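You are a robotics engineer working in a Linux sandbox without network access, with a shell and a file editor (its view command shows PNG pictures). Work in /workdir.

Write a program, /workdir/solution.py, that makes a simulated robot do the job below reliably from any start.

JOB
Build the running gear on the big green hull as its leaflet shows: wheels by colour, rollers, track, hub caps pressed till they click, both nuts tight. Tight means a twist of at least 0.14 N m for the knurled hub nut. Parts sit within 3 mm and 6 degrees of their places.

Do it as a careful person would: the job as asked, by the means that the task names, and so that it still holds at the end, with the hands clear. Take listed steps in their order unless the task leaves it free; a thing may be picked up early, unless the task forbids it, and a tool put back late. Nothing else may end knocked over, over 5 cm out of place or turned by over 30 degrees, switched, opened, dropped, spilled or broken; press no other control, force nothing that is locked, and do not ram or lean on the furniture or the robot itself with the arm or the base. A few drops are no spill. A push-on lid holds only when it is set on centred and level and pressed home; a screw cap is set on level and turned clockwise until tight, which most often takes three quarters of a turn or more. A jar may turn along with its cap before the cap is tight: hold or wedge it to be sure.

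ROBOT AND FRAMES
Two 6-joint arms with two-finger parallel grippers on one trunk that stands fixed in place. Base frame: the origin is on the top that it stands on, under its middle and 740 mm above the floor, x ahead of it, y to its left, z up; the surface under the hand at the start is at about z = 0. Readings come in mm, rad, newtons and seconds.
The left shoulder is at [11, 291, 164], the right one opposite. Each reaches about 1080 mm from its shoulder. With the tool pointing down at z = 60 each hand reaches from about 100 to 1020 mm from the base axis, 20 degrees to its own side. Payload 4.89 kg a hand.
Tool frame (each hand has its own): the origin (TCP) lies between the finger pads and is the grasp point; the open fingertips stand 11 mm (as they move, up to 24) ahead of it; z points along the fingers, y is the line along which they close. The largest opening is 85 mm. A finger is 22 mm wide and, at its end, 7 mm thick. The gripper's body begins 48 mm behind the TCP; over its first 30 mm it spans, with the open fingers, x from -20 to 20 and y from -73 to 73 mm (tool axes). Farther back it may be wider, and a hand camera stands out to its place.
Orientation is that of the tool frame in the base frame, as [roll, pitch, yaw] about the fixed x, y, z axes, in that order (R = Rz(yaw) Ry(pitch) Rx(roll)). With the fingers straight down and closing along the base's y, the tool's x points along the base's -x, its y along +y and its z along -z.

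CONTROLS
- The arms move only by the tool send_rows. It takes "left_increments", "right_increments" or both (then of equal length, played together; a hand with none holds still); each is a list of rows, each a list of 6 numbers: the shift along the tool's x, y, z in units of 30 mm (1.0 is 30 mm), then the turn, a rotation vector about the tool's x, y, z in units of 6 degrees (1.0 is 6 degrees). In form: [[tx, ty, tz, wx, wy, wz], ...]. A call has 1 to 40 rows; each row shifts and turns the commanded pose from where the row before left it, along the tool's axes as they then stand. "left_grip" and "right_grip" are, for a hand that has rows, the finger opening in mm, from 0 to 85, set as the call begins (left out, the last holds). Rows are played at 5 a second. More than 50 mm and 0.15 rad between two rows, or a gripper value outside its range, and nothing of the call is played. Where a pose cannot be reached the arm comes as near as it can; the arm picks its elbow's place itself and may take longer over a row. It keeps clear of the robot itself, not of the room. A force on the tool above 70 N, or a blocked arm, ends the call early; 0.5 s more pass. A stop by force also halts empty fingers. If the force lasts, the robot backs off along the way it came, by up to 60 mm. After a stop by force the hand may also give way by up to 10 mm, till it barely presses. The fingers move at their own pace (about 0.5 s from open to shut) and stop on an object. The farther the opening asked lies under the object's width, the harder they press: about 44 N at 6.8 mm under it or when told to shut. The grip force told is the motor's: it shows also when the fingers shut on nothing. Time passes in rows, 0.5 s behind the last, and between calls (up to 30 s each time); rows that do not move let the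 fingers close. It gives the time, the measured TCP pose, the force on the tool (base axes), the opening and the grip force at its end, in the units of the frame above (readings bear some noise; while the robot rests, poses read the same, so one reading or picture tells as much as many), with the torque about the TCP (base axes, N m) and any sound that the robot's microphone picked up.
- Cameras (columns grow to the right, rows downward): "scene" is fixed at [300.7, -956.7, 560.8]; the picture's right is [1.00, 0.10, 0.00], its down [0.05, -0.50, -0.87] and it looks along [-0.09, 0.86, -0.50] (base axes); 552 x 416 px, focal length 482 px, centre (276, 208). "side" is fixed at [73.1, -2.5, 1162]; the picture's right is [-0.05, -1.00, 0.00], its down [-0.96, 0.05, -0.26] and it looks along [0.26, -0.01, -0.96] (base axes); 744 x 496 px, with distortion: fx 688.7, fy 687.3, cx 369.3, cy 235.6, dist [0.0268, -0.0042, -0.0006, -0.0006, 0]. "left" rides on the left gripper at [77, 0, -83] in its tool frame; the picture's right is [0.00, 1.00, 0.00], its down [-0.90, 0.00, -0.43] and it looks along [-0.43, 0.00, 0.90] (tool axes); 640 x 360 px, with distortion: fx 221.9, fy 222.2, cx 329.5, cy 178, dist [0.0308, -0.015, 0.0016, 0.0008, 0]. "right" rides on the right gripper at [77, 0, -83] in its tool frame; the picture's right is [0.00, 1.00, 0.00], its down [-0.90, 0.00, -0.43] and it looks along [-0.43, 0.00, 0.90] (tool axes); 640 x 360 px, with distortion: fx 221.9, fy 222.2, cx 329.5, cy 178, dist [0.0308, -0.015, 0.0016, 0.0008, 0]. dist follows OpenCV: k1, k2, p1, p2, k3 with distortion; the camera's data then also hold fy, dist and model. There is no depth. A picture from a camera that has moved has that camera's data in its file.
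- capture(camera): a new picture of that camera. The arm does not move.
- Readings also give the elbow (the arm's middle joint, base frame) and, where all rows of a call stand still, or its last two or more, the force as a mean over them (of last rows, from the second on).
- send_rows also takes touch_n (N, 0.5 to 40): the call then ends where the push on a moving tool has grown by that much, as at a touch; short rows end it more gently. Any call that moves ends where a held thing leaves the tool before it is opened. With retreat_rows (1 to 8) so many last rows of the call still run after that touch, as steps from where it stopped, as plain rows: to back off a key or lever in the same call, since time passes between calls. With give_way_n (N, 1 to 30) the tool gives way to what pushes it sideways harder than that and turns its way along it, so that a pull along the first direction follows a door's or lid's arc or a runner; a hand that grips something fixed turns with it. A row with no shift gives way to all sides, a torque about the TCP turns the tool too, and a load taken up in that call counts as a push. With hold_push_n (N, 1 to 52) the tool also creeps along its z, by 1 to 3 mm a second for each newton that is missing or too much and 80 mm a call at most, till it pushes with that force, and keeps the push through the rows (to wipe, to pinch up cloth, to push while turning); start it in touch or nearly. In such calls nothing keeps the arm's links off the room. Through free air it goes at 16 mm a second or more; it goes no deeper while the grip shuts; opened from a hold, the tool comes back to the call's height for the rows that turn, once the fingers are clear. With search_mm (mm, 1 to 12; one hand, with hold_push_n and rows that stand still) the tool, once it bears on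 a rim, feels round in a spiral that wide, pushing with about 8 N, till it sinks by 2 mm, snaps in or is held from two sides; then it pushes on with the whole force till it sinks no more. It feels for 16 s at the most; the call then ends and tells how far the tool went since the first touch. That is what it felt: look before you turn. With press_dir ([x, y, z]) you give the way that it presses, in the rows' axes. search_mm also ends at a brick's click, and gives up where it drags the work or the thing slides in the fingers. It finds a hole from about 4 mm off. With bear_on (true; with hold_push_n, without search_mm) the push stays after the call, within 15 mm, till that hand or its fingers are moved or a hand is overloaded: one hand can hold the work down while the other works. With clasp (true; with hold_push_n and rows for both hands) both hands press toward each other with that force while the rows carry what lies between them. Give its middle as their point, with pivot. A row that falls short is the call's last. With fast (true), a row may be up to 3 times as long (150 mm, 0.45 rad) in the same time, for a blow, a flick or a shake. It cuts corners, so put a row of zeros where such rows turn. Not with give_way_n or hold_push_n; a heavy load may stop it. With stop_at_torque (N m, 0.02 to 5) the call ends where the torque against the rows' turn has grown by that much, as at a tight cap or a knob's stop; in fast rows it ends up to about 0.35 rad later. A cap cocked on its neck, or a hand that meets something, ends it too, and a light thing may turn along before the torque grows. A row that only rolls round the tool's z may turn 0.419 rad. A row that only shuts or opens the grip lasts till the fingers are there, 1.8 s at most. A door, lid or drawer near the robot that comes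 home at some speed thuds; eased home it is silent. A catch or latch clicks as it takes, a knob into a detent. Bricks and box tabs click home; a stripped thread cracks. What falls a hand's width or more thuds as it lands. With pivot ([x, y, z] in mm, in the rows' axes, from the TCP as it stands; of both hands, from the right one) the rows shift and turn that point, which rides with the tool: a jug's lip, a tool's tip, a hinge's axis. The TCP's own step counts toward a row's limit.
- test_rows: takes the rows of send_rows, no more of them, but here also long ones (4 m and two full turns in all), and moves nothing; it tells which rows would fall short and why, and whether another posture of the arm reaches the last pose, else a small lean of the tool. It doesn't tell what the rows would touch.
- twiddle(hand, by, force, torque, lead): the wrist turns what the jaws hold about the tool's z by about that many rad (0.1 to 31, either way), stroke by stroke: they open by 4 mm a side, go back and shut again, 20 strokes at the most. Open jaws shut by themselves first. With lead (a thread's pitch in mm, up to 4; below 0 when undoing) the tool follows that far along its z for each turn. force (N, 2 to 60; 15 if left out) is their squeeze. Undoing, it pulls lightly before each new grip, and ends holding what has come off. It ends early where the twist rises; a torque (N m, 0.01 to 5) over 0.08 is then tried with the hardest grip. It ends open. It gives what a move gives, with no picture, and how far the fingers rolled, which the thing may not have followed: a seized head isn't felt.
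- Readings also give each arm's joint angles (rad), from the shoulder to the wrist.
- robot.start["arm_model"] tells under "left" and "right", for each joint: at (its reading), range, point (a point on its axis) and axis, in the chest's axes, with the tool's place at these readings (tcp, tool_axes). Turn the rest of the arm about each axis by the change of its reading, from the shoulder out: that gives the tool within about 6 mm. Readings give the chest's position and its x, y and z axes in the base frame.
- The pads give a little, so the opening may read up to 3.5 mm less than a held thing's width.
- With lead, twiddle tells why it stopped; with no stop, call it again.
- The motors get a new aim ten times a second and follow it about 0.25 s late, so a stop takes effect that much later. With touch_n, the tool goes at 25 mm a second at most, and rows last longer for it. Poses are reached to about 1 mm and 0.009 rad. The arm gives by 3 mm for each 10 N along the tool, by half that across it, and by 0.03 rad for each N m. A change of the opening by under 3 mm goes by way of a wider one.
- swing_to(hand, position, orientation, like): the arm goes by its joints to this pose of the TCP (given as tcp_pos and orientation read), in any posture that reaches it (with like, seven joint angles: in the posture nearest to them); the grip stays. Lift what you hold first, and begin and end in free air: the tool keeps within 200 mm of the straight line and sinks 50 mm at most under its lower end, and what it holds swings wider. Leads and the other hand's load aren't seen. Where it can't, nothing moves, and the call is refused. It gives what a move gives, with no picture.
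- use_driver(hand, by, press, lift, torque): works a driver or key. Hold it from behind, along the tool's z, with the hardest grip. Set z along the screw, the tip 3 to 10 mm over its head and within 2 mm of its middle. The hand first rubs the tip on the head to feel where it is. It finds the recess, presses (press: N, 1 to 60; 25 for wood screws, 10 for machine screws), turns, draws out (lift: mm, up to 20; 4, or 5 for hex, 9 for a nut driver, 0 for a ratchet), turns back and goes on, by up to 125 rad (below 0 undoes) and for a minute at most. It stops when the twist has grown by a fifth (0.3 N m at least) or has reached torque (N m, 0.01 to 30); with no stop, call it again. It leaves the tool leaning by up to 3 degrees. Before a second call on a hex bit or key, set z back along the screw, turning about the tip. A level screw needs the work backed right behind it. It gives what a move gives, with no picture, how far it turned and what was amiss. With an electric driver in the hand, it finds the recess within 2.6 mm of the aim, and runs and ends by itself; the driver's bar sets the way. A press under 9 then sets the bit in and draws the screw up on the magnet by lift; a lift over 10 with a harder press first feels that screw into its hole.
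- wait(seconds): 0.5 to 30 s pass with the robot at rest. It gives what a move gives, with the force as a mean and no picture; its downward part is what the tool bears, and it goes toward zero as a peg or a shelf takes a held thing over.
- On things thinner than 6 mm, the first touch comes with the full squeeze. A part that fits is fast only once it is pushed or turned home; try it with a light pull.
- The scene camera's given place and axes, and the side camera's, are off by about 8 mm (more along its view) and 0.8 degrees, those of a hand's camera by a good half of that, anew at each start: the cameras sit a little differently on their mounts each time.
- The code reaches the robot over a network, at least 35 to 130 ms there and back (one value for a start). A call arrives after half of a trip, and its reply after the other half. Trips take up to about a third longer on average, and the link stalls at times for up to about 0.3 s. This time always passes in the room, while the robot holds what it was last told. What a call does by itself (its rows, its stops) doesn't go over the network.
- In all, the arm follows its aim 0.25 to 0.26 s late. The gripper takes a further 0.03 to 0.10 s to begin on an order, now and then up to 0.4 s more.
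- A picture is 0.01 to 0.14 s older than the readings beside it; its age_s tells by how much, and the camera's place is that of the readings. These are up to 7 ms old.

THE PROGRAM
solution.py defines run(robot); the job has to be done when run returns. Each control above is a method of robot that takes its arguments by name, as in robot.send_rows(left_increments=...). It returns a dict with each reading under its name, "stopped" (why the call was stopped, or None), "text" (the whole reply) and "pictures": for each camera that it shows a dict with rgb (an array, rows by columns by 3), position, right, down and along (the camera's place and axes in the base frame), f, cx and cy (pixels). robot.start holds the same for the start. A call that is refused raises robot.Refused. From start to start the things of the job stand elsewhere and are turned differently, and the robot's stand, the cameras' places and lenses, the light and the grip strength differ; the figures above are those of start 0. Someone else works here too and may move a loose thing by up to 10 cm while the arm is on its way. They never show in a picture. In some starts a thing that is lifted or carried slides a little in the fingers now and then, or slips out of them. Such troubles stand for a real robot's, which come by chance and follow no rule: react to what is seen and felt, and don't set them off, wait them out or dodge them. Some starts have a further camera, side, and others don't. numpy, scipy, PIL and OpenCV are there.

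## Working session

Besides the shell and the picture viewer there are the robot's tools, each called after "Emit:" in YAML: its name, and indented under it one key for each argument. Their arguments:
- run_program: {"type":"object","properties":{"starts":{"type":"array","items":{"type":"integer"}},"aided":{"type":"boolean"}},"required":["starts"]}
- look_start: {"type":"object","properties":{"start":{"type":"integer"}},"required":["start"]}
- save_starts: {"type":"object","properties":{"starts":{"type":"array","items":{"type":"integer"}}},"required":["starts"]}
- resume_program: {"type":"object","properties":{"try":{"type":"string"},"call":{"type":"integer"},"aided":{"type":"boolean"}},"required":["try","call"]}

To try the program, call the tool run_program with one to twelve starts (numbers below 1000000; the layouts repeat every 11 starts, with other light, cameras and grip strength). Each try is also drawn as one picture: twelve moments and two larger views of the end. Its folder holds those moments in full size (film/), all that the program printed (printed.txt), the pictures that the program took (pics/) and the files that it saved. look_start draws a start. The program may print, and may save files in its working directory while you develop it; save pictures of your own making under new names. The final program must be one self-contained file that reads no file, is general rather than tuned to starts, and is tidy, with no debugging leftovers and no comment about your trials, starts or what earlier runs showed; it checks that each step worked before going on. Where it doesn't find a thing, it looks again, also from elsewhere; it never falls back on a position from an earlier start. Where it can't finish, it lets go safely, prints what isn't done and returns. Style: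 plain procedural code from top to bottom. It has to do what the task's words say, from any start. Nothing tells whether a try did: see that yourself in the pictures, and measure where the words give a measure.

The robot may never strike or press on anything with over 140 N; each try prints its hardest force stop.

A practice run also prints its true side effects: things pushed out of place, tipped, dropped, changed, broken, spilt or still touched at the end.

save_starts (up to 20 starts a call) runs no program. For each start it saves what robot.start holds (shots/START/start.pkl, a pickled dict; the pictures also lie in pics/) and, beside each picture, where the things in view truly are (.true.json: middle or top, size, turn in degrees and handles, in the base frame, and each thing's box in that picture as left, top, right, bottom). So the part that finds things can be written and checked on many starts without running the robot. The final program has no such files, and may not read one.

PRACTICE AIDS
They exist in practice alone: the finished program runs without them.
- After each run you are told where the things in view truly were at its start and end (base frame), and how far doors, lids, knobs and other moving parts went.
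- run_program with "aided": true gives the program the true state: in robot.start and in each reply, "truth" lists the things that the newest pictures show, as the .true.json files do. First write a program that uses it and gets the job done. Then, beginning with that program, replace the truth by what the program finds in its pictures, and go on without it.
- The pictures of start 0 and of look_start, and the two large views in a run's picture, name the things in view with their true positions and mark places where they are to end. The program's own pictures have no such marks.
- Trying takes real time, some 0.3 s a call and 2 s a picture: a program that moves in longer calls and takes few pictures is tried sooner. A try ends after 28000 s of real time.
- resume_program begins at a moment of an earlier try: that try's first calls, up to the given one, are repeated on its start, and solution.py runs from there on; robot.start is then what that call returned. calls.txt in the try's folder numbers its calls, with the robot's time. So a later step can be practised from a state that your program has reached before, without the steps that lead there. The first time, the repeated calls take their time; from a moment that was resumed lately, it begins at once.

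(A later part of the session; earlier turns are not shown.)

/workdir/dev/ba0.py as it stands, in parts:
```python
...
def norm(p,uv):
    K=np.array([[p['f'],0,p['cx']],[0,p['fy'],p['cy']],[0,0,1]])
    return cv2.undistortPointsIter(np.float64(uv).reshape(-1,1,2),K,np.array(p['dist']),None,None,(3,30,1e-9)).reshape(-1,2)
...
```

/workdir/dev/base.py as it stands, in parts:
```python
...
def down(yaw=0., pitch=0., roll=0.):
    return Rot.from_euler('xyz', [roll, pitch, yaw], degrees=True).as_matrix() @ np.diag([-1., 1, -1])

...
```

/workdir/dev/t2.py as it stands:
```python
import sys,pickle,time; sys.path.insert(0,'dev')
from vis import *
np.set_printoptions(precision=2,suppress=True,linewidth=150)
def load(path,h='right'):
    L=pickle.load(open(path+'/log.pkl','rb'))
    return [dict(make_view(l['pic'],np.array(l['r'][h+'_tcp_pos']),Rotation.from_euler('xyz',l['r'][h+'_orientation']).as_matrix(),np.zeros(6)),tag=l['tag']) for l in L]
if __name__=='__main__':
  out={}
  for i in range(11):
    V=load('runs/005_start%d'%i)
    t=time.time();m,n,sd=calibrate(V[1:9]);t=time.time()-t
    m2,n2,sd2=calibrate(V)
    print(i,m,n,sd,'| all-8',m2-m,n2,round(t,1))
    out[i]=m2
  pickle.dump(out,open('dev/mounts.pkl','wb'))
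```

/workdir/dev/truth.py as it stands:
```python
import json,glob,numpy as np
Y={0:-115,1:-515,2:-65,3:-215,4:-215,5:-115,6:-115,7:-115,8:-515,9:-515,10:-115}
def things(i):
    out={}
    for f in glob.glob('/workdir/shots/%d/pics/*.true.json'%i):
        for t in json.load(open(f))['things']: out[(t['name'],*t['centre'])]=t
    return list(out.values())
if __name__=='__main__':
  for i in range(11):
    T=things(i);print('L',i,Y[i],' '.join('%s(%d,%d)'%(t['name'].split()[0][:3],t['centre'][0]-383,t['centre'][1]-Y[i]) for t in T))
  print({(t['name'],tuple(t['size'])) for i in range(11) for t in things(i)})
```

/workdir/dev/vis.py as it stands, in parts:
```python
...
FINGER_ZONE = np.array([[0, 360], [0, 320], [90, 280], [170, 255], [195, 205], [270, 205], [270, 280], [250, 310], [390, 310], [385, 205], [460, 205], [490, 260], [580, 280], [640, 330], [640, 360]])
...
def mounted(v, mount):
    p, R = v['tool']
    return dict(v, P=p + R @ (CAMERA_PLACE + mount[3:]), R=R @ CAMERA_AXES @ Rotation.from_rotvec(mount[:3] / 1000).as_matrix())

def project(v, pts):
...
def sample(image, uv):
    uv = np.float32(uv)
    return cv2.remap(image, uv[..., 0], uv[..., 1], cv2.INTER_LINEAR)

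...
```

View /workdir/v/a.png

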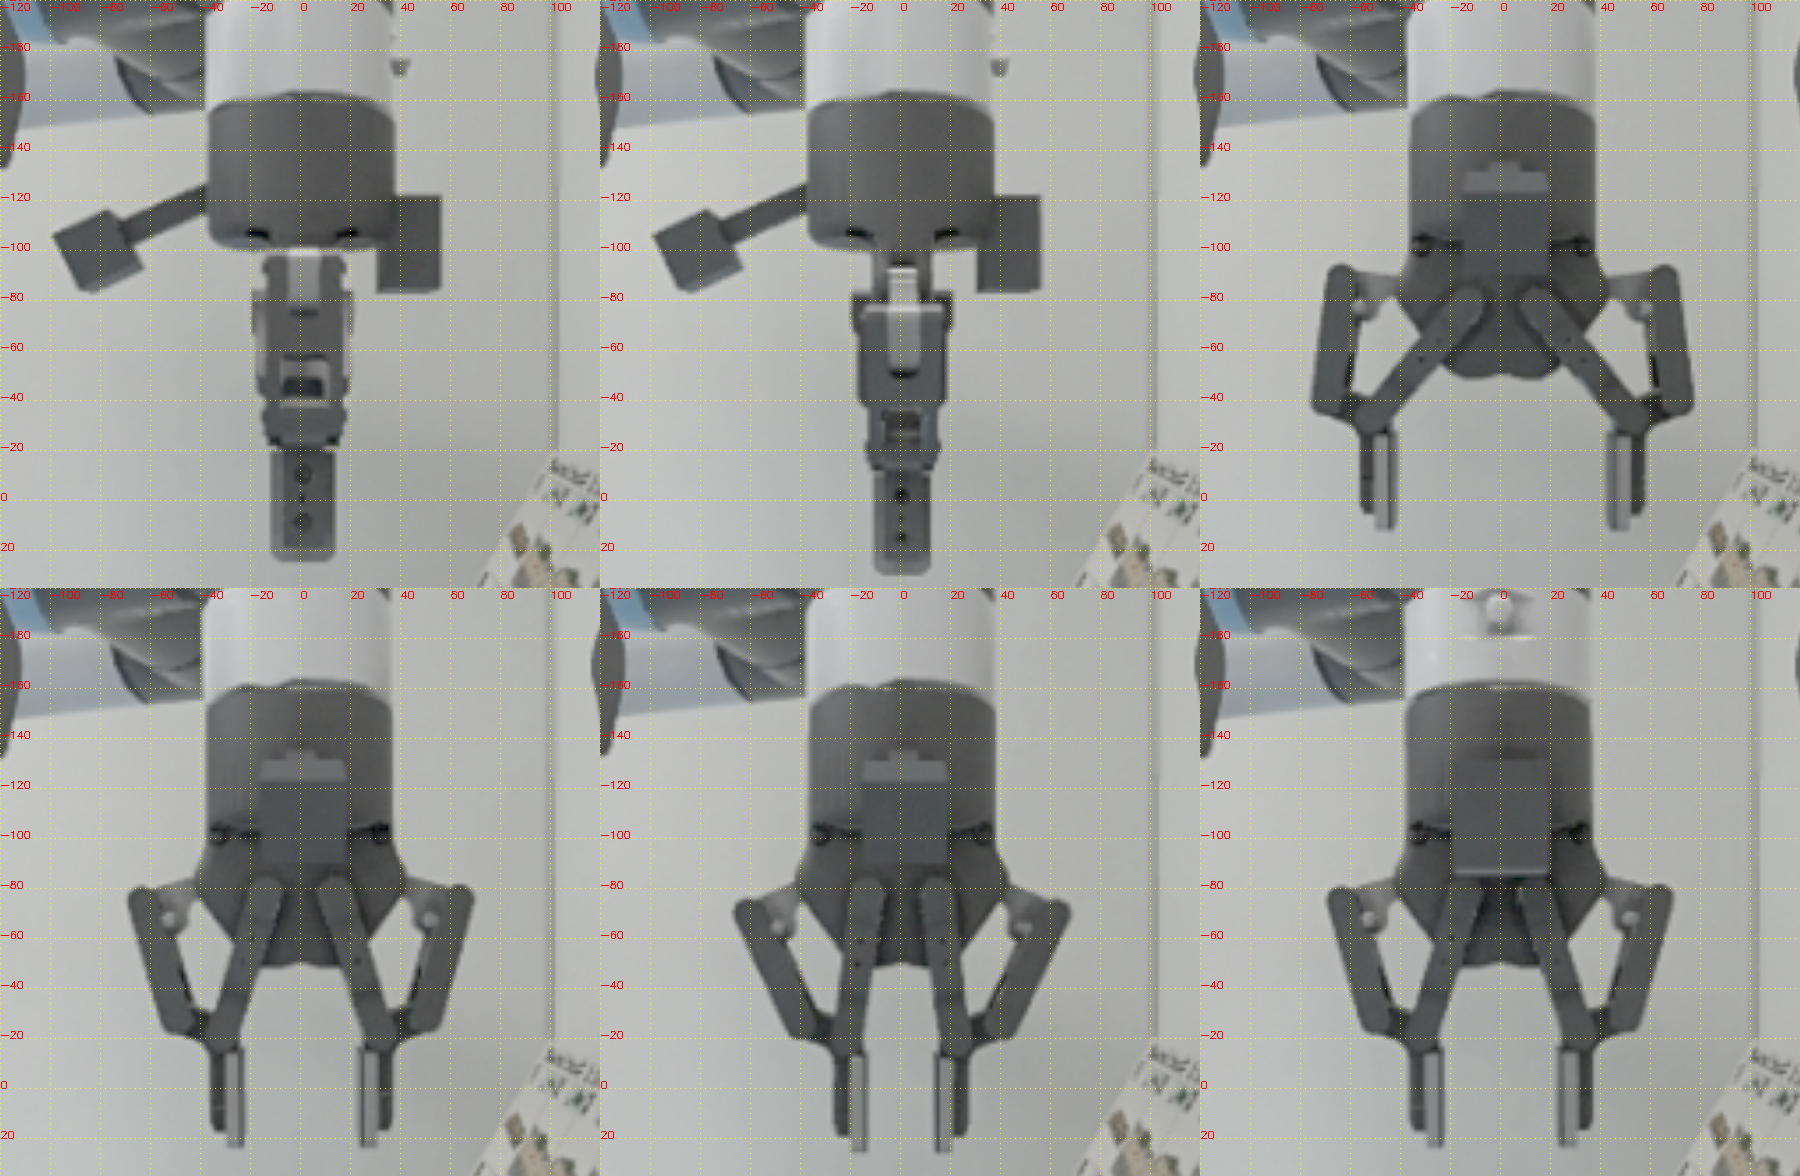

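```bash
cd /workdir
cat > dev/p1_head.py <<'E'
"""Builds the running gear on the big green hull in the order of its leaflet.

Lengths are in mm and angles in degrees.  A pose is [x, y, z, yaw, pitch, roll] of the TCP in the base frame, with
all angles zero when the fingers point down.  The hull's frame lies on the table under the middle of its row of road
axles, with y toward the idler.
"""
import cv2
import numpy as np
from scipy.optimize import least_squares
from scipy.spatial.transform import Rotation

# The kit.  Each shape is a stack of cylinders: (radius, bottom, top).
SHAPES = {'wheel': [(20.5, 0, 2.5), (17.2, 2.5, 20)], 'roller': [(8, 0, 20)], 'cap': [(8, 0, 11.5)],
          'nut': [(12, 0, 10)]}
SHAPE_OF = {'dark wheel': 'wheel', 'green wheel': 'wheel', 'tan wheel': 'wheel', 'idler': 'wheel',
            'drive wheel': 'wheel', 'roller': 'roller', 'cap': 'cap', 'nut': 'nut', 'track': 'track'}
WIDTH = {'wheel': 34.4, 'roller': 16, 'cap': 16, 'nut': 24, 'track': 66}
FINGERTIP_HEIGHT = {'wheel': 6, 'roller': 6, 'cap': 2.5, 'nut': 2.5, 'track': 5}
ROAD_AXLES = [(0, 51.2 * k) for k in (2.5, 1.5, .5, -.5, -1.5, -2.5)]
END_AXLES = [(22.05, 173.55), (22.05, -173.55)]
ROLLER_PINS = [(31, 102), (31, 0), (31, -102)]
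TRACK_MIDDLE = (11.02, 0)
TRACK_INSIDE, TRACK_OUTSIDE, TRACK_HEIGHT = 19, 22, 17
HULL_OUTLINE = np.array([[48.9, 185.8], [24, 187], [0, 177], [-5, 158], [-5, -150], [3, -172], [23, -187],
                         [48.9, -189.7]])
HULL_TOP, COLLAR_TOP, WHEEL_TOP, AXLE_TOP, PIN_TOP = 147, 152, 172, 180, 165

# The leaflet's steps: (part, place on the hull, height of the part's foot when it is home).
STEPS = ([(kind, axle, COLLAR_TOP) for kind, axle in zip(['dark wheel', 'green wheel', 'tan wheel'] * 2, ROAD_AXLES)]
         + [('idler', END_AXLES[0], COLLAR_TOP), ('drive wheel', END_AXLES[1], COLLAR_TOP)]
         + [('roller', pin, COLLAR_TOP) for pin in ROLLER_PINS]
         + [('track', TRACK_MIDDLE, COLLAR_TOP + 2.5)]
         + [('cap', axle, WHEEL_TOP + .3) for axle in ROAD_AXLES]
         + [('nut', axle, WHEEL_TOP + .3) for axle in END_AXLES])

# Solid blocks round the hull, in its frame: x, y and z ranges, and the backward lean (x per z).
HULL_BLOCKS = np.array([[-8, 49, -190, 187, 0, 150, 0], [-38, 80, -212, 212, 0, 7, 0], [-33, 49, -204, 204, 0, 30, 0],
                        [49, 62, -140, 140, 0, 65, 0]], float)
BENCH_BLOCKS = np.array([
    [151, 362, -225, 225, 108, 122, 0], [155, 362, 198, 211, 0, 110, 0], [155, 362, -211, -198, 0, 110, 0],
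    [83, 362, -211, 211, 120, 392, .58], [148, 362, 467, 900, 0, 310, .58], [-43, 110, 488, 900, 0, 8, 0],
    [-35, 102, 500, 880, 0, 75, 0], [-145, -90, 410, 900, 0, 45, 0], [-95, 362, -1400, -550, 0, 175, 0],
    [362, 900, -1400, 1400, 0, 2000, 0], [-900, 900, 1035, 1400, 0, 2000, 0]], float)
TABLE = np.array([[-430, -415], [358, 1035]], float)

# The robot.
ARM_FOOT = {'right': np.array([60., -420]), 'left': np.array([60., 420])}
OTHER = {'right': 'left', 'left': 'right'}
CAMERA_POST = np.array([[-90, 70, -45, 45, 0, 110, 0], [-250, 30, -25, 25, 0, 1200, 0]], float)
DOWN = np.diag([-1., 1, -1])
CAMERA_PLACE = np.array([77., 0, -83])
CAMERA_AXES = Rotation.from_matrix([[0, -.9028, -.43], [1, 0, 0], [0, -.43, .9028]]).as_matrix()
STILL = [[0.] * 6]


class Trouble(Exception):
    """A step did not go as it should."""


E
cat > dev/p2_geo.py <<'E'
# ---------------------------------------------------------------- geometry

def unit(v):
    return v / np.maximum(np.linalg.norm(v, axis=-1, keepdims=True), 1e-9)


def wrap(degrees):
    return (degrees + 180) % 360 - 180


def turn(axis, degrees):
    return Rotation.from_euler(axis, degrees, degrees=True).as_matrix()


def tool_axes(poses):
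    return turn('ZYX', np.asarray(poses, float)[..., 3:6]) @ DOWN


def to_base(frame, points):
    """Points given in a frame (x, y, yaw) on the table, in the base frame."""
    points = np.array(points, float)
    points[..., :2] = points[..., :2] @ turn('z', frame[2])[:2, :2].T + frame[:2]
    return points


def to_frame(frame, points):
    points = np.array(points, float)
    points[..., :2] = (points[..., :2] - frame[:2]) @ turn('z', frame[2])[:2, :2]
    return points


def track_line(radius, spacing):
    """Points and directions along the track at this distance from the axles, about the track's middle."""
    corners = np.array([END_AXLES[1], END_AXLES[0], ROAD_AXLES[0], ROAD_AXLES[-1]]) - TRACK_MIDDLE
    angles = np.radians(np.arange(0, 361, 2.))
    normals = np.c_[np.cos(angles), np.sin(angles)]
    loop = corners[(normals @ corners.T - 1e-6 * (corners[:, 1] > 0) * np.cos(angles / 2)[:, None] * -1).argmax(1)]
    loop = np.vstack([corners[0], loop]) + radius * np.vstack([normals[0], normals])
    length = np.r_[0, np.cumsum(np.linalg.norm(np.diff(loop, axis=0), axis=1))]
    at = np.arange(0, length[-1], spacing)
    points, ahead = (np.c_[np.interp(s, length, loop[:, 0]), np.interp(s, length, loop[:, 1]), 0 * s]
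                     for s in (at, at + .2))
    return points, unit(ahead - points)


def posts_of(thing):
    """A thing as upright cylinders: x, y, radius, bottom, top."""
    shape, (x, y, z) = SHAPE_OF[thing['kind']], thing['at']
    if shape == 'track':
        points = to_base(np.array([x, y, thing['yaw']]), track_line((TRACK_INSIDE + TRACK_OUTSIDE) / 2, 5)[0])
        return [[px, py, 2, z, z + TRACK_HEIGHT] for px, py, _ in points]
    return [[x, y, radius, z + low, z + high] for radius, low, high in SHAPES[shape]]


def hull_posts(job):
    """The hull's pins and collars and what is fitted on them."""
    posts = []
    for x, y in to_base(job['hull'], ROAD_AXLES + END_AXLES):
        posts += [[x, y, 3, COLLAR_TOP, AXLE_TOP], [x, y, 9.1, HULL_TOP, COLLAR_TOP]]
    posts += [[x, y, 3, HULL_TOP, PIN_TOP] for x, y in to_base(job['hull'], ROLLER_PINS)]
    for step in job['fitted']:
        posts += posts_of(at_home(job, step))
    return posts


def at_home(job, step):
    kind, place, height = step
    return dict(kind=kind, at=to_base(job['hull'], [*place, height]), yaw=job['hull'][2])


def block_distance(blocks, points):
    """Signed distance of points to the nearest of the blocks."""
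    x, y, z = (points[..., k, None] for k in range(3))
    x = x - blocks[:, 6] * z
    dx = np.maximum(blocks[:, 0] - x, x - blocks[:, 1]) / np.hypot(1, blocks[:, 6])
    dy = np.maximum(blocks[:, 2] - y, y - blocks[:, 3])
    dz = np.maximum(blocks[:, 4] - z, z - blocks[:, 5])
    outside = np.sqrt(np.maximum(dx, 0) ** 2 + np.maximum(dy, 0) ** 2 + np.maximum(dz, 0) ** 2)
    return (outside + np.minimum(np.maximum(np.maximum(dx, dy), dz), 0)).min(-1)


def furniture_distance(job, points):
    distance = block_distance(CAMERA_POST, points)
    if job['hull'] is not None:
        distance = np.minimum(distance, block_distance(HULL_BLOCKS, to_frame(job['hull'], points)))
        distance = np.minimum(distance, block_distance(BENCH_BLOCKS, to_frame(job['bench'], points)))
    return distance


def post_distance(posts, points):
    across = np.hypot(points[..., 0, None] - posts[:, 0], points[..., 1, None] - posts[:, 1]) - posts[:, 2]
    along = np.maximum(posts[:, 3] - points[..., 2, None], points[..., 2, None] - posts[:, 4])
    return (np.hypot(np.maximum(across, 0), np.maximum(along, 0)) + np.minimum(np.maximum(across, along), 0)).min(-1)


# ---------------------------------------------------------------- the robot's body

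def fingertip(gap):
    """How far the fingertips stand ahead of the TCP at this opening."""
    return np.sqrt(57.5 ** 2 - (gap / 2 - 5.5) ** 2) - 33


def gripper_balls(gap):
    """The gripper and its camera as balls in the tool frame: x, y, z, radius."""
    tip, half = fingertip(gap), gap / 2
    finger = [[x, half + 3.5, tip - back, 3.5] for x in (-8, 0, 8) for back in (3.5, 18, 33)]
    finger += [[x, half + 9.5, tip - back, 4] for x in (-5, 5) for back in (9, 20, 32)]
    for x in (-9, 9):
        finger += list(np.linspace([x, half + 25, tip - 50, 8], [x, 62, -60 - .3 * gap, 8], 4))
        finger += list(np.linspace([x * 1.2, half + 8, tip - 44, 8], [x * 1.2, 13, -78, 8], 3))
    body = [[28 * np.cos(a), 28 * np.sin(a), -110, 10] for a in np.radians(np.arange(0, 360, 45))]
    body += [[0, 0, z, 39] for z in (-135, -165, -195)] + [[0, 0, -68, 19], [81, 0, -99, 21], [55, 0, -115, 10]]
    body += [[-46, y, z, 11] for y in (-9, 9) for z in (-92, -112)]
    return np.vstack([finger, np.array(finger) * [1, -1, 1, 1], body])


def arm_balls(hand, poses):
    """For each pose: the balls of forearm and wrist, those of foot and upper arm, and the reserve of reach."""
    mirror = np.array([1, 1 if hand == 'right' else -1, 1])
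    axes, up = tool_axes(poses) * mirror[:, None], np.array([0, 0, 1.])
    foot, along = np.r_[ARM_FOOT['right'], 0], axes[:, :, 2]
    wrist3 = poses[:, :3] * mirror - 242 * along
    out = wrist3 - foot
    radius = np.hypot(out[:, 0], out[:, 1])
    pan = np.arctan2(out[:, 1], out[:, 0]) - np.arcsin(134 / np.maximum(radius, 134))
    ahead, side = np.c_[np.cos(pan), np.sin(pan), 0 * pan], np.c_[-np.sin(pan), np.cos(pan), 0 * pan]
    link = unit(np.cross(along, side))
    wrist2 = wrist3 - 100 * link
    wrist1, root = wrist2 - 127 * side, foot + 164 * up
    far, high = ((wrist1 - root) * ahead).sum(1), wrist1[:, 2] - 164
    span = np.hypot(far, high)
    lift = np.arctan2(high, far) + np.arccos(np.clip((425 ** 2 - 392 ** 2 + span ** 2) / (850 * span), -1, 1))
    upper = 425 * (np.cos(lift)[:, None] * ahead + np.sin(lift)[:, None] * up)
    shoulder, elbow = root + 138 * side, root + upper + 7 * side
    nominal = np.degrees(pan) - poses[:, 3] * mirror[1]
    spin = np.degrees(np.arctan2((axes[:, :, 0] * np.cross(link, along)).sum(1), -(axes[:, :, 0] * link).sum(1)))
    spin = nominal + wrap(spin - nominal)
    reserve = np.min([radius - 170, 800 - span, span - 150, 170 - abs(spin), 120 - abs(np.degrees(pan)),
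                      55 - np.degrees(np.arcsin(abs((along * side).sum(1))))], axis=0)

    def chain(*rods):
        balls = [np.c_[(a + (b - a) * s) * mirror, np.full(len(poses), r)]
                 for a, b, r, count in rods for s in np.linspace(0, 1, count)]
        return np.stack(balls, 1)

    outer = chain((wrist3 - 20 * along, wrist3, 44, 2), (wrist2 - 20 * link, wrist3 - 40 * link, 44, 3),
                  (wrist1 - 20 * side, wrist2 - 45 * side, 46, 3), (wrist1, elbow, 45, 9))
    inner = chain((foot + 0 * side, foot + 50 * up + 0 * side, 72, 2), (root + 0 * side, shoulder + 15 * side, 64, 4),
                  (shoulder, shoulder + upper, 50, 9), (elbow, shoulder + upper + 15 * side, 62, 3))
    return outer, inner, reserve


def ball_distance(balls, others):
    apart = np.linalg.norm(balls[:, :, None, :3] - others[:, None, :, :3], axis=-1)
    return (apart - balls[:, :, None, 3] - others[:, None, :, 3]).min((1, 2))


def placed(poses, balls):
    centres = poses[:, None, :3] + np.einsum('kij,nj->kni', tool_axes(poses), balls[:, :3])
    return np.concatenate([centres, np.broadcast_to(balls[:, 3:], centres.shape[:2] + (1,))], 2)


def rest_pose(job, hand):
    """Where an arm waits, turned away from the work."""
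    if hand == 'right':
        return np.array([380, -640, 420, 0, 0, 0.])
    wall = job['bench'][1] + TABLE[1, 1] if job['hull'] is not None else 520
    return np.array([400, min(wall - 280, 640), 420, 0, 0, 0.])


def clearance(job, hand, poses, gap, skip=None, load=None):
    """The least room round the arm at each pose; below zero where it collides or cannot reach."""
    poses = np.atleast_2d(np.array(poses, float))
    outer, inner, reserve = arm_balls(hand, poses)
    room = np.where(reserve > 0, 99., reserve - 99)
    poses, outer, inner = poses[reserve > 0], outer[reserve > 0], inner[reserve > 0]
    if not len(poses):
        return room
    balls = gripper_balls(gap)
    hand_balls = placed(poses, balls if load is None else np.vstack([balls, load]))
    moving = np.concatenate([hand_balls, outer], 1)
    least = (furniture_distance(job, moving[..., :3]) - moving[..., 3]).min(1)
    bulk = np.concatenate([hand_balls[:, :len(balls)][:, balls[:, 3] >= 8], outer], 1)
    least = np.minimum(least, (bulk[..., 2] - bulk[..., 3]).min(1))
    coarse = np.concatenate([hand_balls[:, ::2], hand_balls[:, len(balls) - 10:len(balls)], outer[:, :5]], 1)
    least = np.minimum(least, ball_distance(coarse, inner[:, :13]) - 10)
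    resting = np.concatenate(arm_balls(OTHER[hand], rest_pose(job, OTHER[hand])[None])[:2], 1)
    least = np.minimum(least, ball_distance(np.concatenate([coarse, outer[:, 5:]], 1), resting) - 20)
    posts = [post for thing in job['loose'] if thing is not skip for post in posts_of(thing)]
    for group in (posts, hull_posts(job) if job['hull'] is not None else []):
        group = np.array(group).reshape(-1, 5)
        near = hand_balls[..., 2] - hand_balls[..., 3] < group[:, 4].max(initial=-99) + 25
        if near.any():
            spots = hand_balls[near]
            group = group[((group[:, :2] > spots[:, :2].min(0) - 70) & (group[:, :2] < spots[:, :2].max(0) + 70)).all(1)]
            if len(group):
                apart = np.full(near.shape, 99.)
                apart[near] = post_distance(group, spots[:, :3]) - spots[:, 3]
                least = np.minimum(least, apart.min(1))
    room[reserve > 0] = np.minimum(least, 99)
    return room


E
cat > dev/t12.py <<'E'
import sys,time; sys.path.insert(0,'dev')
exec(open('dev/p1_head.py').read()+open('dev/p2_geo.py').read())
from truth import *
np.set_printoptions(precision=1,suppress=True,linewidth=170)
K={'road':'dark wheel','idle':'idler','toot':'drive wheel','retu':'roller','hub ':'cap','moul':'track'}
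def mkjob(i):
    return dict(hull=np.array([383.,Y[i],0]),bench=np.array([383.,Y[i],0]),fitted=[],loose=[dict(kind=K[t['name'][:4]],at=np.r_[t['centre'][:2],0.],yaw=t['yaw']+90) for t in things(i)])
def grasp_poses(thing,yaw,tilt,off=0):
    shape=SHAPE_OF[thing['kind']];a=np.radians(yaw);t=np.radians(tilt)
    d=np.c_[np.cos(a),np.sin(a),0*a];q=np.c_[0*d,yaw,tilt,0*yaw]
    tip=thing['at']+d*(-7*np.clip(tilt/20,-1,1)+off)[:,None]+np.c_[0*a,0*a,FINGERTIP_HEIGHT[shape]+11*abs(np.sin(t))]
    q[:,:3]=tip-fingertip(WIDTH[shape])*tool_axes(q)[:,:,2];return q
if __name__=='__main__':
  for i in range(11):
    job=mkjob(i);out=[]
    for th in job['loose']:
        shape=SHAPE_OF[th['kind']];res=[]
        for hand in ('right','left'):
            if shape=='track': yaw,tilt,off=(a.ravel() for a in np.meshgrid(th['yaw']+90+np.arange(-3,3)*180,np.arange(-30,31,10.),np.arange(-80,81,20.)))
            else: yaw,tilt=(a.ravel() for a in np.meshgrid(np.arange(-180,250,10.)*(1 if hand=='right' else -1),np.arange(-40,41,5.)));off=0*yaw
            q=grasp_poses(th,yaw,tilt,off);gap=min(85,WIDTH[shape]+14)
            c=clearance(job,hand,q,gap,th)
            best=np.argsort(-(np.minimum(c,12)-abs(tilt)*.1-abs(off)*.03))[:40]
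            for k in best:
                if c[k]>0:c[k]=min(c[k],clearance(job,hand,q[k]+np.arange(15,230,15)[:,None]*[0,0,1,0,0,0],gap,th).min())
            k=best[(np.minimum(c,12)-abs(tilt)*.1-abs(off)*.03)[best].argmax()];res.append((c[k],yaw[k],tilt[k],off[k]))
        if res[0][0]<8 or res[0][2]!=0 or res[0][3]!=0: print(i,th['kind'],th['at'][:2],'R %.0f yaw %.0f tilt %.0f off %.0f'%res[0],'| L %.0f yaw %.0f tilt %.0f off %.0f'%res[1] if res[1][0]>0 else '')
E
time python3 dev/t12.py
```

```text
0 dark wheel [140. 126.] R 13 yaw 10 tilt 5 off 0 | L 34 yaw -120 tilt 0 off -0
0 dark wheel [507.  42.] R -2 yaw -30 tilt -15 off -0 
0 dark wheel [165. 268.] R -1 yaw 100 tilt -40 off 0 | L 25 yaw -70 tilt 15 off -0
0 drive wheel [591. 237.] R 17 yaw -10 tilt -30 off -0 | L 30 yaw 110 tilt 0 off 0
0 roller [ 480. -253.] R -6 yaw -60 tilt 20 off -0 
0 cap [ 182. -340.] R 12 yaw -160 tilt -20 off -0 
0 cap [ 231. -378.] R 14 yaw 30 tilt 15 off 0 
0 cap [ 270. -403.] R 18 yaw -180 tilt -10 off -0 | L 0 yaw -160 tilt -40 off -0
1 dark wheel [ 174. -258.] R 16 yaw 50 tilt 10 off 0 
1 idler [ 547. -252.] R 19 yaw -90 tilt -20 off -0 | L 19 yaw -90 tilt -20 off -0
1 track [ 240. -513.] R 20 yaw 89 tilt -10 off -20 
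1 cap [ 155. -633.] R 23 yaw -30 tilt 5 off -0 
2 dark wheel [456. 357.] R -130 yaw -20 tilt 0 off -0 | L 32 yaw -90 tilt 0 off -0
2 dark wheel [170. 207.] R 13 yaw 100 tilt -25 off 0 | L 19 yaw 50 tilt -5 off 0
2 idler [622. 209.] R 0 yaw -30 tilt -40 off -0 | L 16 yaw -120 tilt -15 off -0
2 drive wheel [612. 280.] R 11 yaw 160 tilt 40 off 0 | L 23 yaw 70 tilt 0 off 0
2 roller [ 495. -262.] R 2 yaw 30 tilt -10 off 0 | L 2 yaw 30 tilt -10 off 0
2 cap [ 233. -282.] R 20 yaw -160 tilt -5 off -0 
2 cap [ 285. -365.] R 28 yaw -170 tilt -5 off -0 | L 2 yaw -170 tilt -30 off -0
2 cap [ 191. -411.] R 18 yaw -140 tilt -30 off -0 
3 idler [562.  77.] R 15 yaw -50 tilt -5 off -0 | L 15 yaw -50 tilt 0 off -0
3 track [ 175. -201.] R 29 yaw -96 tilt 0 off -20 | L 26 yaw -96 tilt -10 off -40
3 cap [ 279. -450.] R 19 yaw 0 tilt 5 off 0 
3 cap [ 222. -431.] R 18 yaw 10 tilt 20 off 0 
3 cap [ 254. -314.] R 14 yaw 0 tilt 5 off 0 
4 idler [636.  89.] R 15 yaw 110 tilt 40 off 0 | L 24 yaw -60 tilt 0 off -0
4 drive wheel [575. 177.] R 19 yaw 110 tilt 15 off 0 | L 22 yaw 90 tilt 0 off 0
4 roller [ 516. -379.] R -1 yaw -70 tilt -20 off -0 
4 cap [ 165. -390.] R 8 yaw -140 tilt -40 off -0 
4 cap [ 120. -534.] R 16 yaw -30 tilt 30 off -0 
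4 cap [ 277. -458.] R 18 yaw -180 tilt -5 off -0 
5 dark wheel [194. 151.] R 28 yaw -20 tilt 5 off -0 | L 23 yaw -70 tilt 0 off -0
5 idler [648. 159.] R -11 yaw 170 tilt 40 off 0 | L 16 yaw -60 tilt -15 off -0
5 drive wheel [545. 269.] R 17 yaw 150 tilt 10 off 0 | L 38 yaw -80 tilt 0 off -0
5 roller [ 503. -316.] R 4 yaw 30 tilt -15 off 0 | L 3 yaw 10 tilt -15 off 0
5 cap [ 270. -343.] R 17 yaw -10 tilt 5 off -0 
5 cap [ 188. -376.] R 14 yaw -160 tilt -25 off -0 
6 dark wheel [110.  72.] R 12 yaw -20 tilt 10 off -0 | L 15 yaw -100 tilt 0 off -0
6 dark wheel [221. 218.] R 15 yaw 100 tilt -25 off 0 | L 25 yaw -190 tilt 0 off -0
6 idler [594. 165.] R 12 yaw 140 tilt 30 off 0 | L 16 yaw -90 tilt -10 off -0
6 roller [ 496. -319.] R 9 yaw -120 tilt 40 off -0 
6 cap [ 170. -256.] R 20 yaw -110 tilt -10 off -0 
6 cap [ 264. -332.] R 16 yaw 0 tilt 5 off 0 
6 cap [ 248. -397.] R 18 yaw 0 tilt 15 off 0 
6 cap [ 226. -313.] R 15 yaw -160 tilt -10 off -0 
7 dark wheel [514.  49.] R -1 yaw -110 tilt 30 off -0 
7 dark wheel [127. 210.] R -1 yaw 130 tilt -25 off 0 | L 21 yaw -70 tilt 5 off -0
7 drive wheel [589. 198.] R 15 yaw 160 tilt 25 off 0 | L 30 yaw -100 tilt 0 off -0
7 roller [ 392. -356.] R 13 yaw 100 tilt -15 off 0 | L 1 yaw -60 tilt -5 off -0
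7 cap [ 206. -292.] R 22 yaw -160 tilt -10 off -0 
7 cap [ 250. -437.] R 12 yaw -20 tilt 15 off -0 
7 cap [ 177. -434.] R 13 yaw 30 tilt 35 off 0 
7 cap [ 261. -369.] R 23 yaw 140 tilt -10 off 0 
8 dark wheel [ 190. -289.] R 22 yaw 50 tilt 15 off 0 
8 track [ 273. -477.] R 22 yaw 89 tilt -10 off -20 
9 idler [ 678. -252.] R 5 yaw -40 tilt -40 off -0 
9 track [ 231. -496.] R 22 yaw 86 tilt -20 off -20 
9 cap [ 314. -624.] R 13 yaw 0 tilt -5 off 0 
10 dark wheel [64. 99.] R 12 yaw 200 tilt -25 off 0 | L 12 yaw -120 tilt -5 off -0
10 dark wheel [329. 338.] R 12 yaw 200 tilt -10 off 0 | L 12 yaw 20 tilt 10 off 0
10 dark wheel [137. 162.] R -1 yaw 100 tilt -5 off 0 | L 36 yaw -100 tilt 0 off -0
10 idler [532. 153.] R 13 yaw -60 tilt -15 off -0 | L 13 yaw -70 tilt -15 off -0
10 drive wheel [577. 224.] R 13 yaw 190 tilt 20 off 0 | L 17 yaw 110 tilt 0 off 0
10 roller [ 510. -287.] R -0 yaw 110 tilt 0 off 0 
10 cap [ 275. -415.] R 32 yaw 20 tilt 10 off 0 | L 3 yaw 30 tilt 40 off 0
10 cap [ 318. -243.] R 13 yaw 0 tilt -10 off 0 | L 7 yaw -20 tilt -5 off -0
real	4m10.585s
user	3m57.563s
sys	0m12.303s
```

```bash
cd /workdir && python3 - <<'E'
s=open('dev/p2_geo.py').read()
s=s.replace("""    body += [[0, 0, z, 39] for z in (-135, -165, -195)] + [[0, 0, -68, 19], [81, 0, -99, 21], [55, 0, -115, 10]]
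""","""    body += [[0, 0, z, 39] for z in (-135, -165, -195)] + [[0, 0, -68, 19], [48, 0, -117, 8], [63, 0, -110, 8]]
    body += [[81 + x, y, -99 + z, 8] for x, z in ((9, -3), (3, 9), (-9, 3), (-3, -9)) for y in (-6, 6)]
""")
open('dev/p2_geo.py','w').write(s)
E
cat > dev/t13.py <<'E'
exec(open('dev/t12.py').read().split("if __name__")[0])
job=mkjob(0);job['loose']=[]
def room(q,gap):
    b=placed(q,gripper_balls(gap));return (furniture_distance(job,b[...,:3])-b[...,3]).min(1)
def poses(kind,at,yaw,tilt,roll):
    shape=SHAPE_OF[kind];q=np.c_[0*yaw,0*yaw,0*yaw,yaw,tilt,roll];A=tool_axes(q)
    h=max(FINGERTIP_HEIGHT[shape]-2,2.5)+11*abs(A[:,2,0])+(WIDTH[shape]/2+8)*abs(A[:,2,1])
    h=np.maximum(h,9 if shape!='nut' else 0)
    q[:,:3]=np.c_[np.tile(at,(len(q),1)),h]-fingertip(WIDTH[shape])*A[:,:,2];return q
for kind,p in [('dark wheel',(124,157)),('dark wheel',(131,164)),('roller',(97,-138)),('roller',(133,-164)),('roller',(127,-172)),('roller',(112,-197)),('roller',(120,-201)),('roller',(100,-50)),('roller',(125,-50))]:
    print(kind,p)
    yaw,tilt,roll=(a.ravel() for a in np.meshgrid(np.arange(-180,180,7.5),np.arange(-50,51,5.),np.arange(-30,31,5.)))
    q=poses(kind,to_base(job['hull'],p),yaw,tilt,roll);gap=WIDTH[SHAPE_OF[kind]]+9
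    c=np.concatenate([room(q[i:i+500],gap) for i in range(0,len(q),500)])
    s=''
    for lim in (0,5,10,20,30):
        k=np.where(abs(roll)<=lim,c,-99).argmax();s+=' | %.0f y%.0f p%.0f r%.0f'%(c[k],yaw[k],tilt[k],roll[k])
    print(s)
E
time python3 dev/t13.py
```

```text
dark wheel (124, 157)
 | 2 y-30 p-15 r0 | 2 y-30 p-15 r0 | 2 y-30 p-15 r0 | 7 y-15 p-25 r-20 | 10 y0 p-25 r-30
dark wheel (131, 164)
 | -0 y75 p-25 r0 | 2 y60 p-25 r5 | 3 y-22 p-25 r-10 | 8 y-8 p-25 r-20 | 9 y0 p-30 r-30
roller (97, -138)
 | -3 y105 p-35 r0 | -2 y120 p-25 r-5 | -1 y120 p-35 r-10 | 1 y-52 p45 r20 | 4 y8 p-10 r30
roller (133, -164)
 | 2 y-75 p-20 r0 | 2 y22 p-20 r5 | 3 y30 p-30 r10 | 9 y15 p-30 r20 | 13 y0 p-30 r30
roller (127, -172)
 | 3 y22 p-15 r0 | 5 y30 p-20 r5 | 5 y30 p-20 r5 | 10 y8 p-25 r20 | 15 y0 p-25 r30
roller (112, -197)
 | 9 y90 p-50 r0 | 10 y68 p-30 r5 | 12 y68 p-35 r10 | 18 y-8 p-15 r20 | 20 y-8 p-15 r25
roller (120, -201)
 | 14 y60 p-45 r0 | 15 y52 p-50 r5 | 16 y45 p-50 r10 | 20 y-8 p-20 r20 | 26 y172 p15 r-30
roller (100, -50)
 | -5 y-60 p15 r0 | -4 y-68 p10 r-5 | -2 y-98 p-5 r-10 | -2 y-98 p-5 r-10 | -2 y-98 p-5 r-10
roller (125, -50)
 | 1 y-82 p-20 r0 | 2 y-112 p20 r-5 | 2 y-112 p20 r-5 | 2 y-112 p20 r-5 | 2 y-112 p20 r-5
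real	0m25.042s
user	0m18.399s
sys	0m6.666s
```

```bash
cd /workdir && cat > dev/t14.py <<'E'
import sys; sys.path.insert(0,'dev')
from t2 import *
from truth import *
M=pickle.load(open('dev/mounts.pkl','rb'))
rows=[]
for i in range(11):
    V=[mounted(v,M[i][1]) for v in load('runs/005_start%d'%i)]
    T=things(i);ims=[];s=''
    for n,t in enumerate(T):
        if t['name'].startswith('mou') or n in (9,10,14,15): continue
        p=np.array(t['centre'])
        v=min([V[k] for k in (12,13,14,15,16,17)],key=lambda v:np.linalg.norm(v['P']-p)+1e3*(cv2.pointPolygonTest(FINGER_ZONE,tuple(map(float,project(v,p[None])[0])),False)>=0)+1e3*(not(10<project(v,p[None])[0][1]<340)))
        X,Yy=np.meshgrid(np.arange(35,-35,-.5),np.arange(35,-35,-.5),indexing='ij')
        im=sample(v['rgb'],project(v,p+np.dstack([X,Yy,X*0])));ims.append(im[:,:,::-1])
        if t['name'].startswith('hub') or n==6: s+=' %s bg%s'%(im[66:74,66:74].mean((0,1)).astype(int),np.median(im.reshape(-1,3),0).astype(int))
    rows.append(np.hstack((ims+[ims[0]*0]*3)[:11]));print(i,s)
cv2.imwrite('v/a.png',np.vstack(rows))
E
python3 dev/t14.py
```

```text
0  [52 69 99] bg[121 143 158] [166 164 152] bg[121 145 159] [163 161 148] bg[120 144 158]
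1  [ 61  85 115] bg[122 148 157] [185 183 162] bg[132 158 166] [168 168 148] bg[121 147 155]
2  [43 64 95] bg[ 98 122 136] [219 220 203] bg[150 183 200] [215 215 199] bg[153 185 203]
3  [ 56  77 109] bg[127 149 156] [199 193 170] bg[148 169 175] [180 174 153] bg[129 150 157]
4  [ 58  84 126] bg[151 179 196] [220 216 199] bg[177 201 216] [184 180 165] bg[126 148 160]
5  [33 48 73] bg[ 73  90 102] [188 188 176] bg[138 164 183] [167 167 156] bg[117 142 158]
6  [40 57 82] bg[ 92 109 117] [157 150 132] bg[115 135 143] [168 160 141] bg[126 144 151]
7  [38 52 78] bg[105 127 143] [174 170 159] bg[120 143 159] [185 180 169] bg[133 157 174]
8  [49 67 96] bg[115 135 147] [157 150 134] bg[115 135 143] [151 146 130] bg[112 131 140]
9  [28 47 73] bg[67 86 97] [167 172 159] bg[125 158 175] [174 179 165] bg[122 153 169]
10  [43 60 89] bg[101 119 136] [202 194 183] bg[144 165 183] [226 217 205] bg[174 196 217]
```

View /workdir/v/a.png

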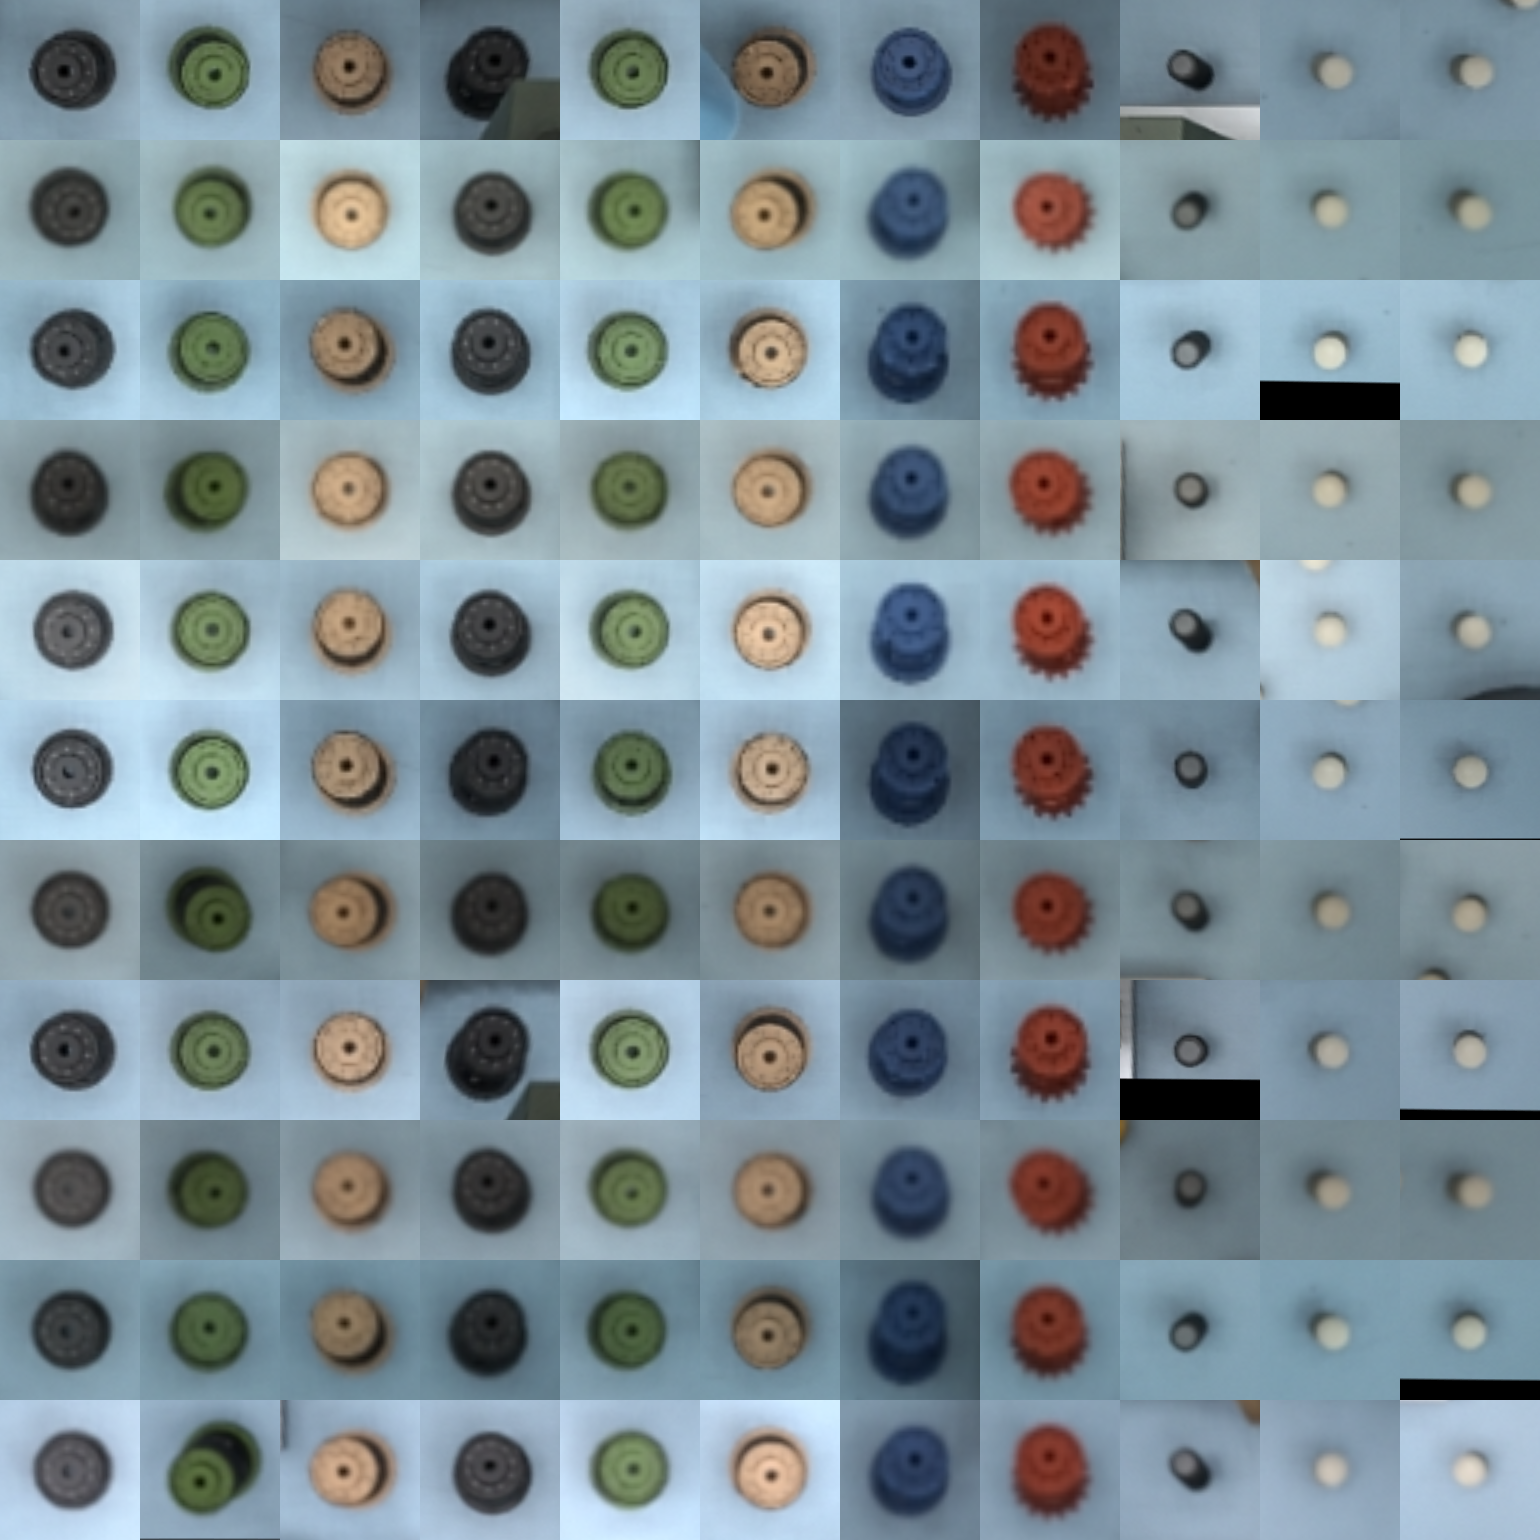

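```bash
cd /workdir && cat > dev/t15.py <<'E'
import sys,glob; sys.path.insert(0,'dev')
from t2 import *
run='runs/008_start0'
M=pickle.load(open('dev/mounts.pkl','rb'));m=M[0][1]
V=[mounted(v,m) for v in load(run)];L=pickle.load(open(run+'/log.pkl','rb'))
print({k:v for k,v in L[3]['pic'].items() if k!='rgb'},L[3]['r']['right_orientation'])
def picR(p): return Rotation.from_matrix(np.c_[p['right'],p['down'],p['along']]).as_matrix()
W=[dict(v,P=np.array(l['pic']['position'])+v['tool'][1]@m[3:],R=picR(l['pic'])@Rotation.from_rotvec(m[:3]/1000).as_matrix()) for v,l in zip(V,L)]
X,Y=np.meshgrid(np.arange(380,430,.25),np.arange(-175,-55,.25),indexing='ij');P=np.dstack([X,Y,X*0+149])
def ortho(v): return cv2.cvtColor(sample(v['rgb'],project(v,P)),cv2.COLOR_RGB2GRAY).astype(np.float32)
for name,U in (('tcp',V),('pic',W),('mix',[dict(v,P=(v['P']+w['P'])/2,R=Rotation.from_matrix(v['R']+w['R']).as_matrix()) for v,w in zip(V,W)]),('picP',[dict(v,P=w['P']) for v,w in zip(V,W)])):
    ref=ortho(U[0]);e=[]
    for v in U:
        w=cv2.findTransformECC(ref,ortho(v),np.eye(2,3,dtype=np.float32),cv2.MOTION_TRANSLATION,(3,100,1e-6),None,5)[1];e.append(w[::-1,2]*.25)
    print(name,np.std(e,0))
print(np.array([Rotation.from_matrix(w['R']@W[0]['R'].T).as_rotvec()*1000 for w in W[::4]]).T)
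E
python3 dev/t15.py
```

```text
{'position': array([ 323.1, -112.7,  298. ]), 'right': array([ 0.,  1., -0.]), 'down': array([0.9 , 0.  , 0.43]), 'along': array([ 0.43, -0.  , -0.9 ]), 'f': 221.9, 'cx': 329.5, 'cy': 178.0, 'fy': 222.2, 'dist': array([ 0.03, -0.01,  0.  ,  0.  ,  0.  ]), 'model': 'radial', 'age_s': 0.101} [3.141, 0.0, 3.141]
tcp [0.61 0.88]
pic [0.63 0.9 ]
mix [0.62 0.88]
picP [0.63 0.9 ]
[[ 0.    0.19  0.11  0.42  0.45  0.21  0.19  0.23  0.12  0.23  0.33  0.02]
 [ 0.   -0.14 -0.4  -0.05 -0.4  -0.4  -0.05 -0.18 -0.18 -0.45 -0.09 -0.27]
 [ 0.    0.09 -0.29 -0.05 -0.1  -0.    0.14 -0.1  -0.07 -0.1   0.19 -0.52]]
```

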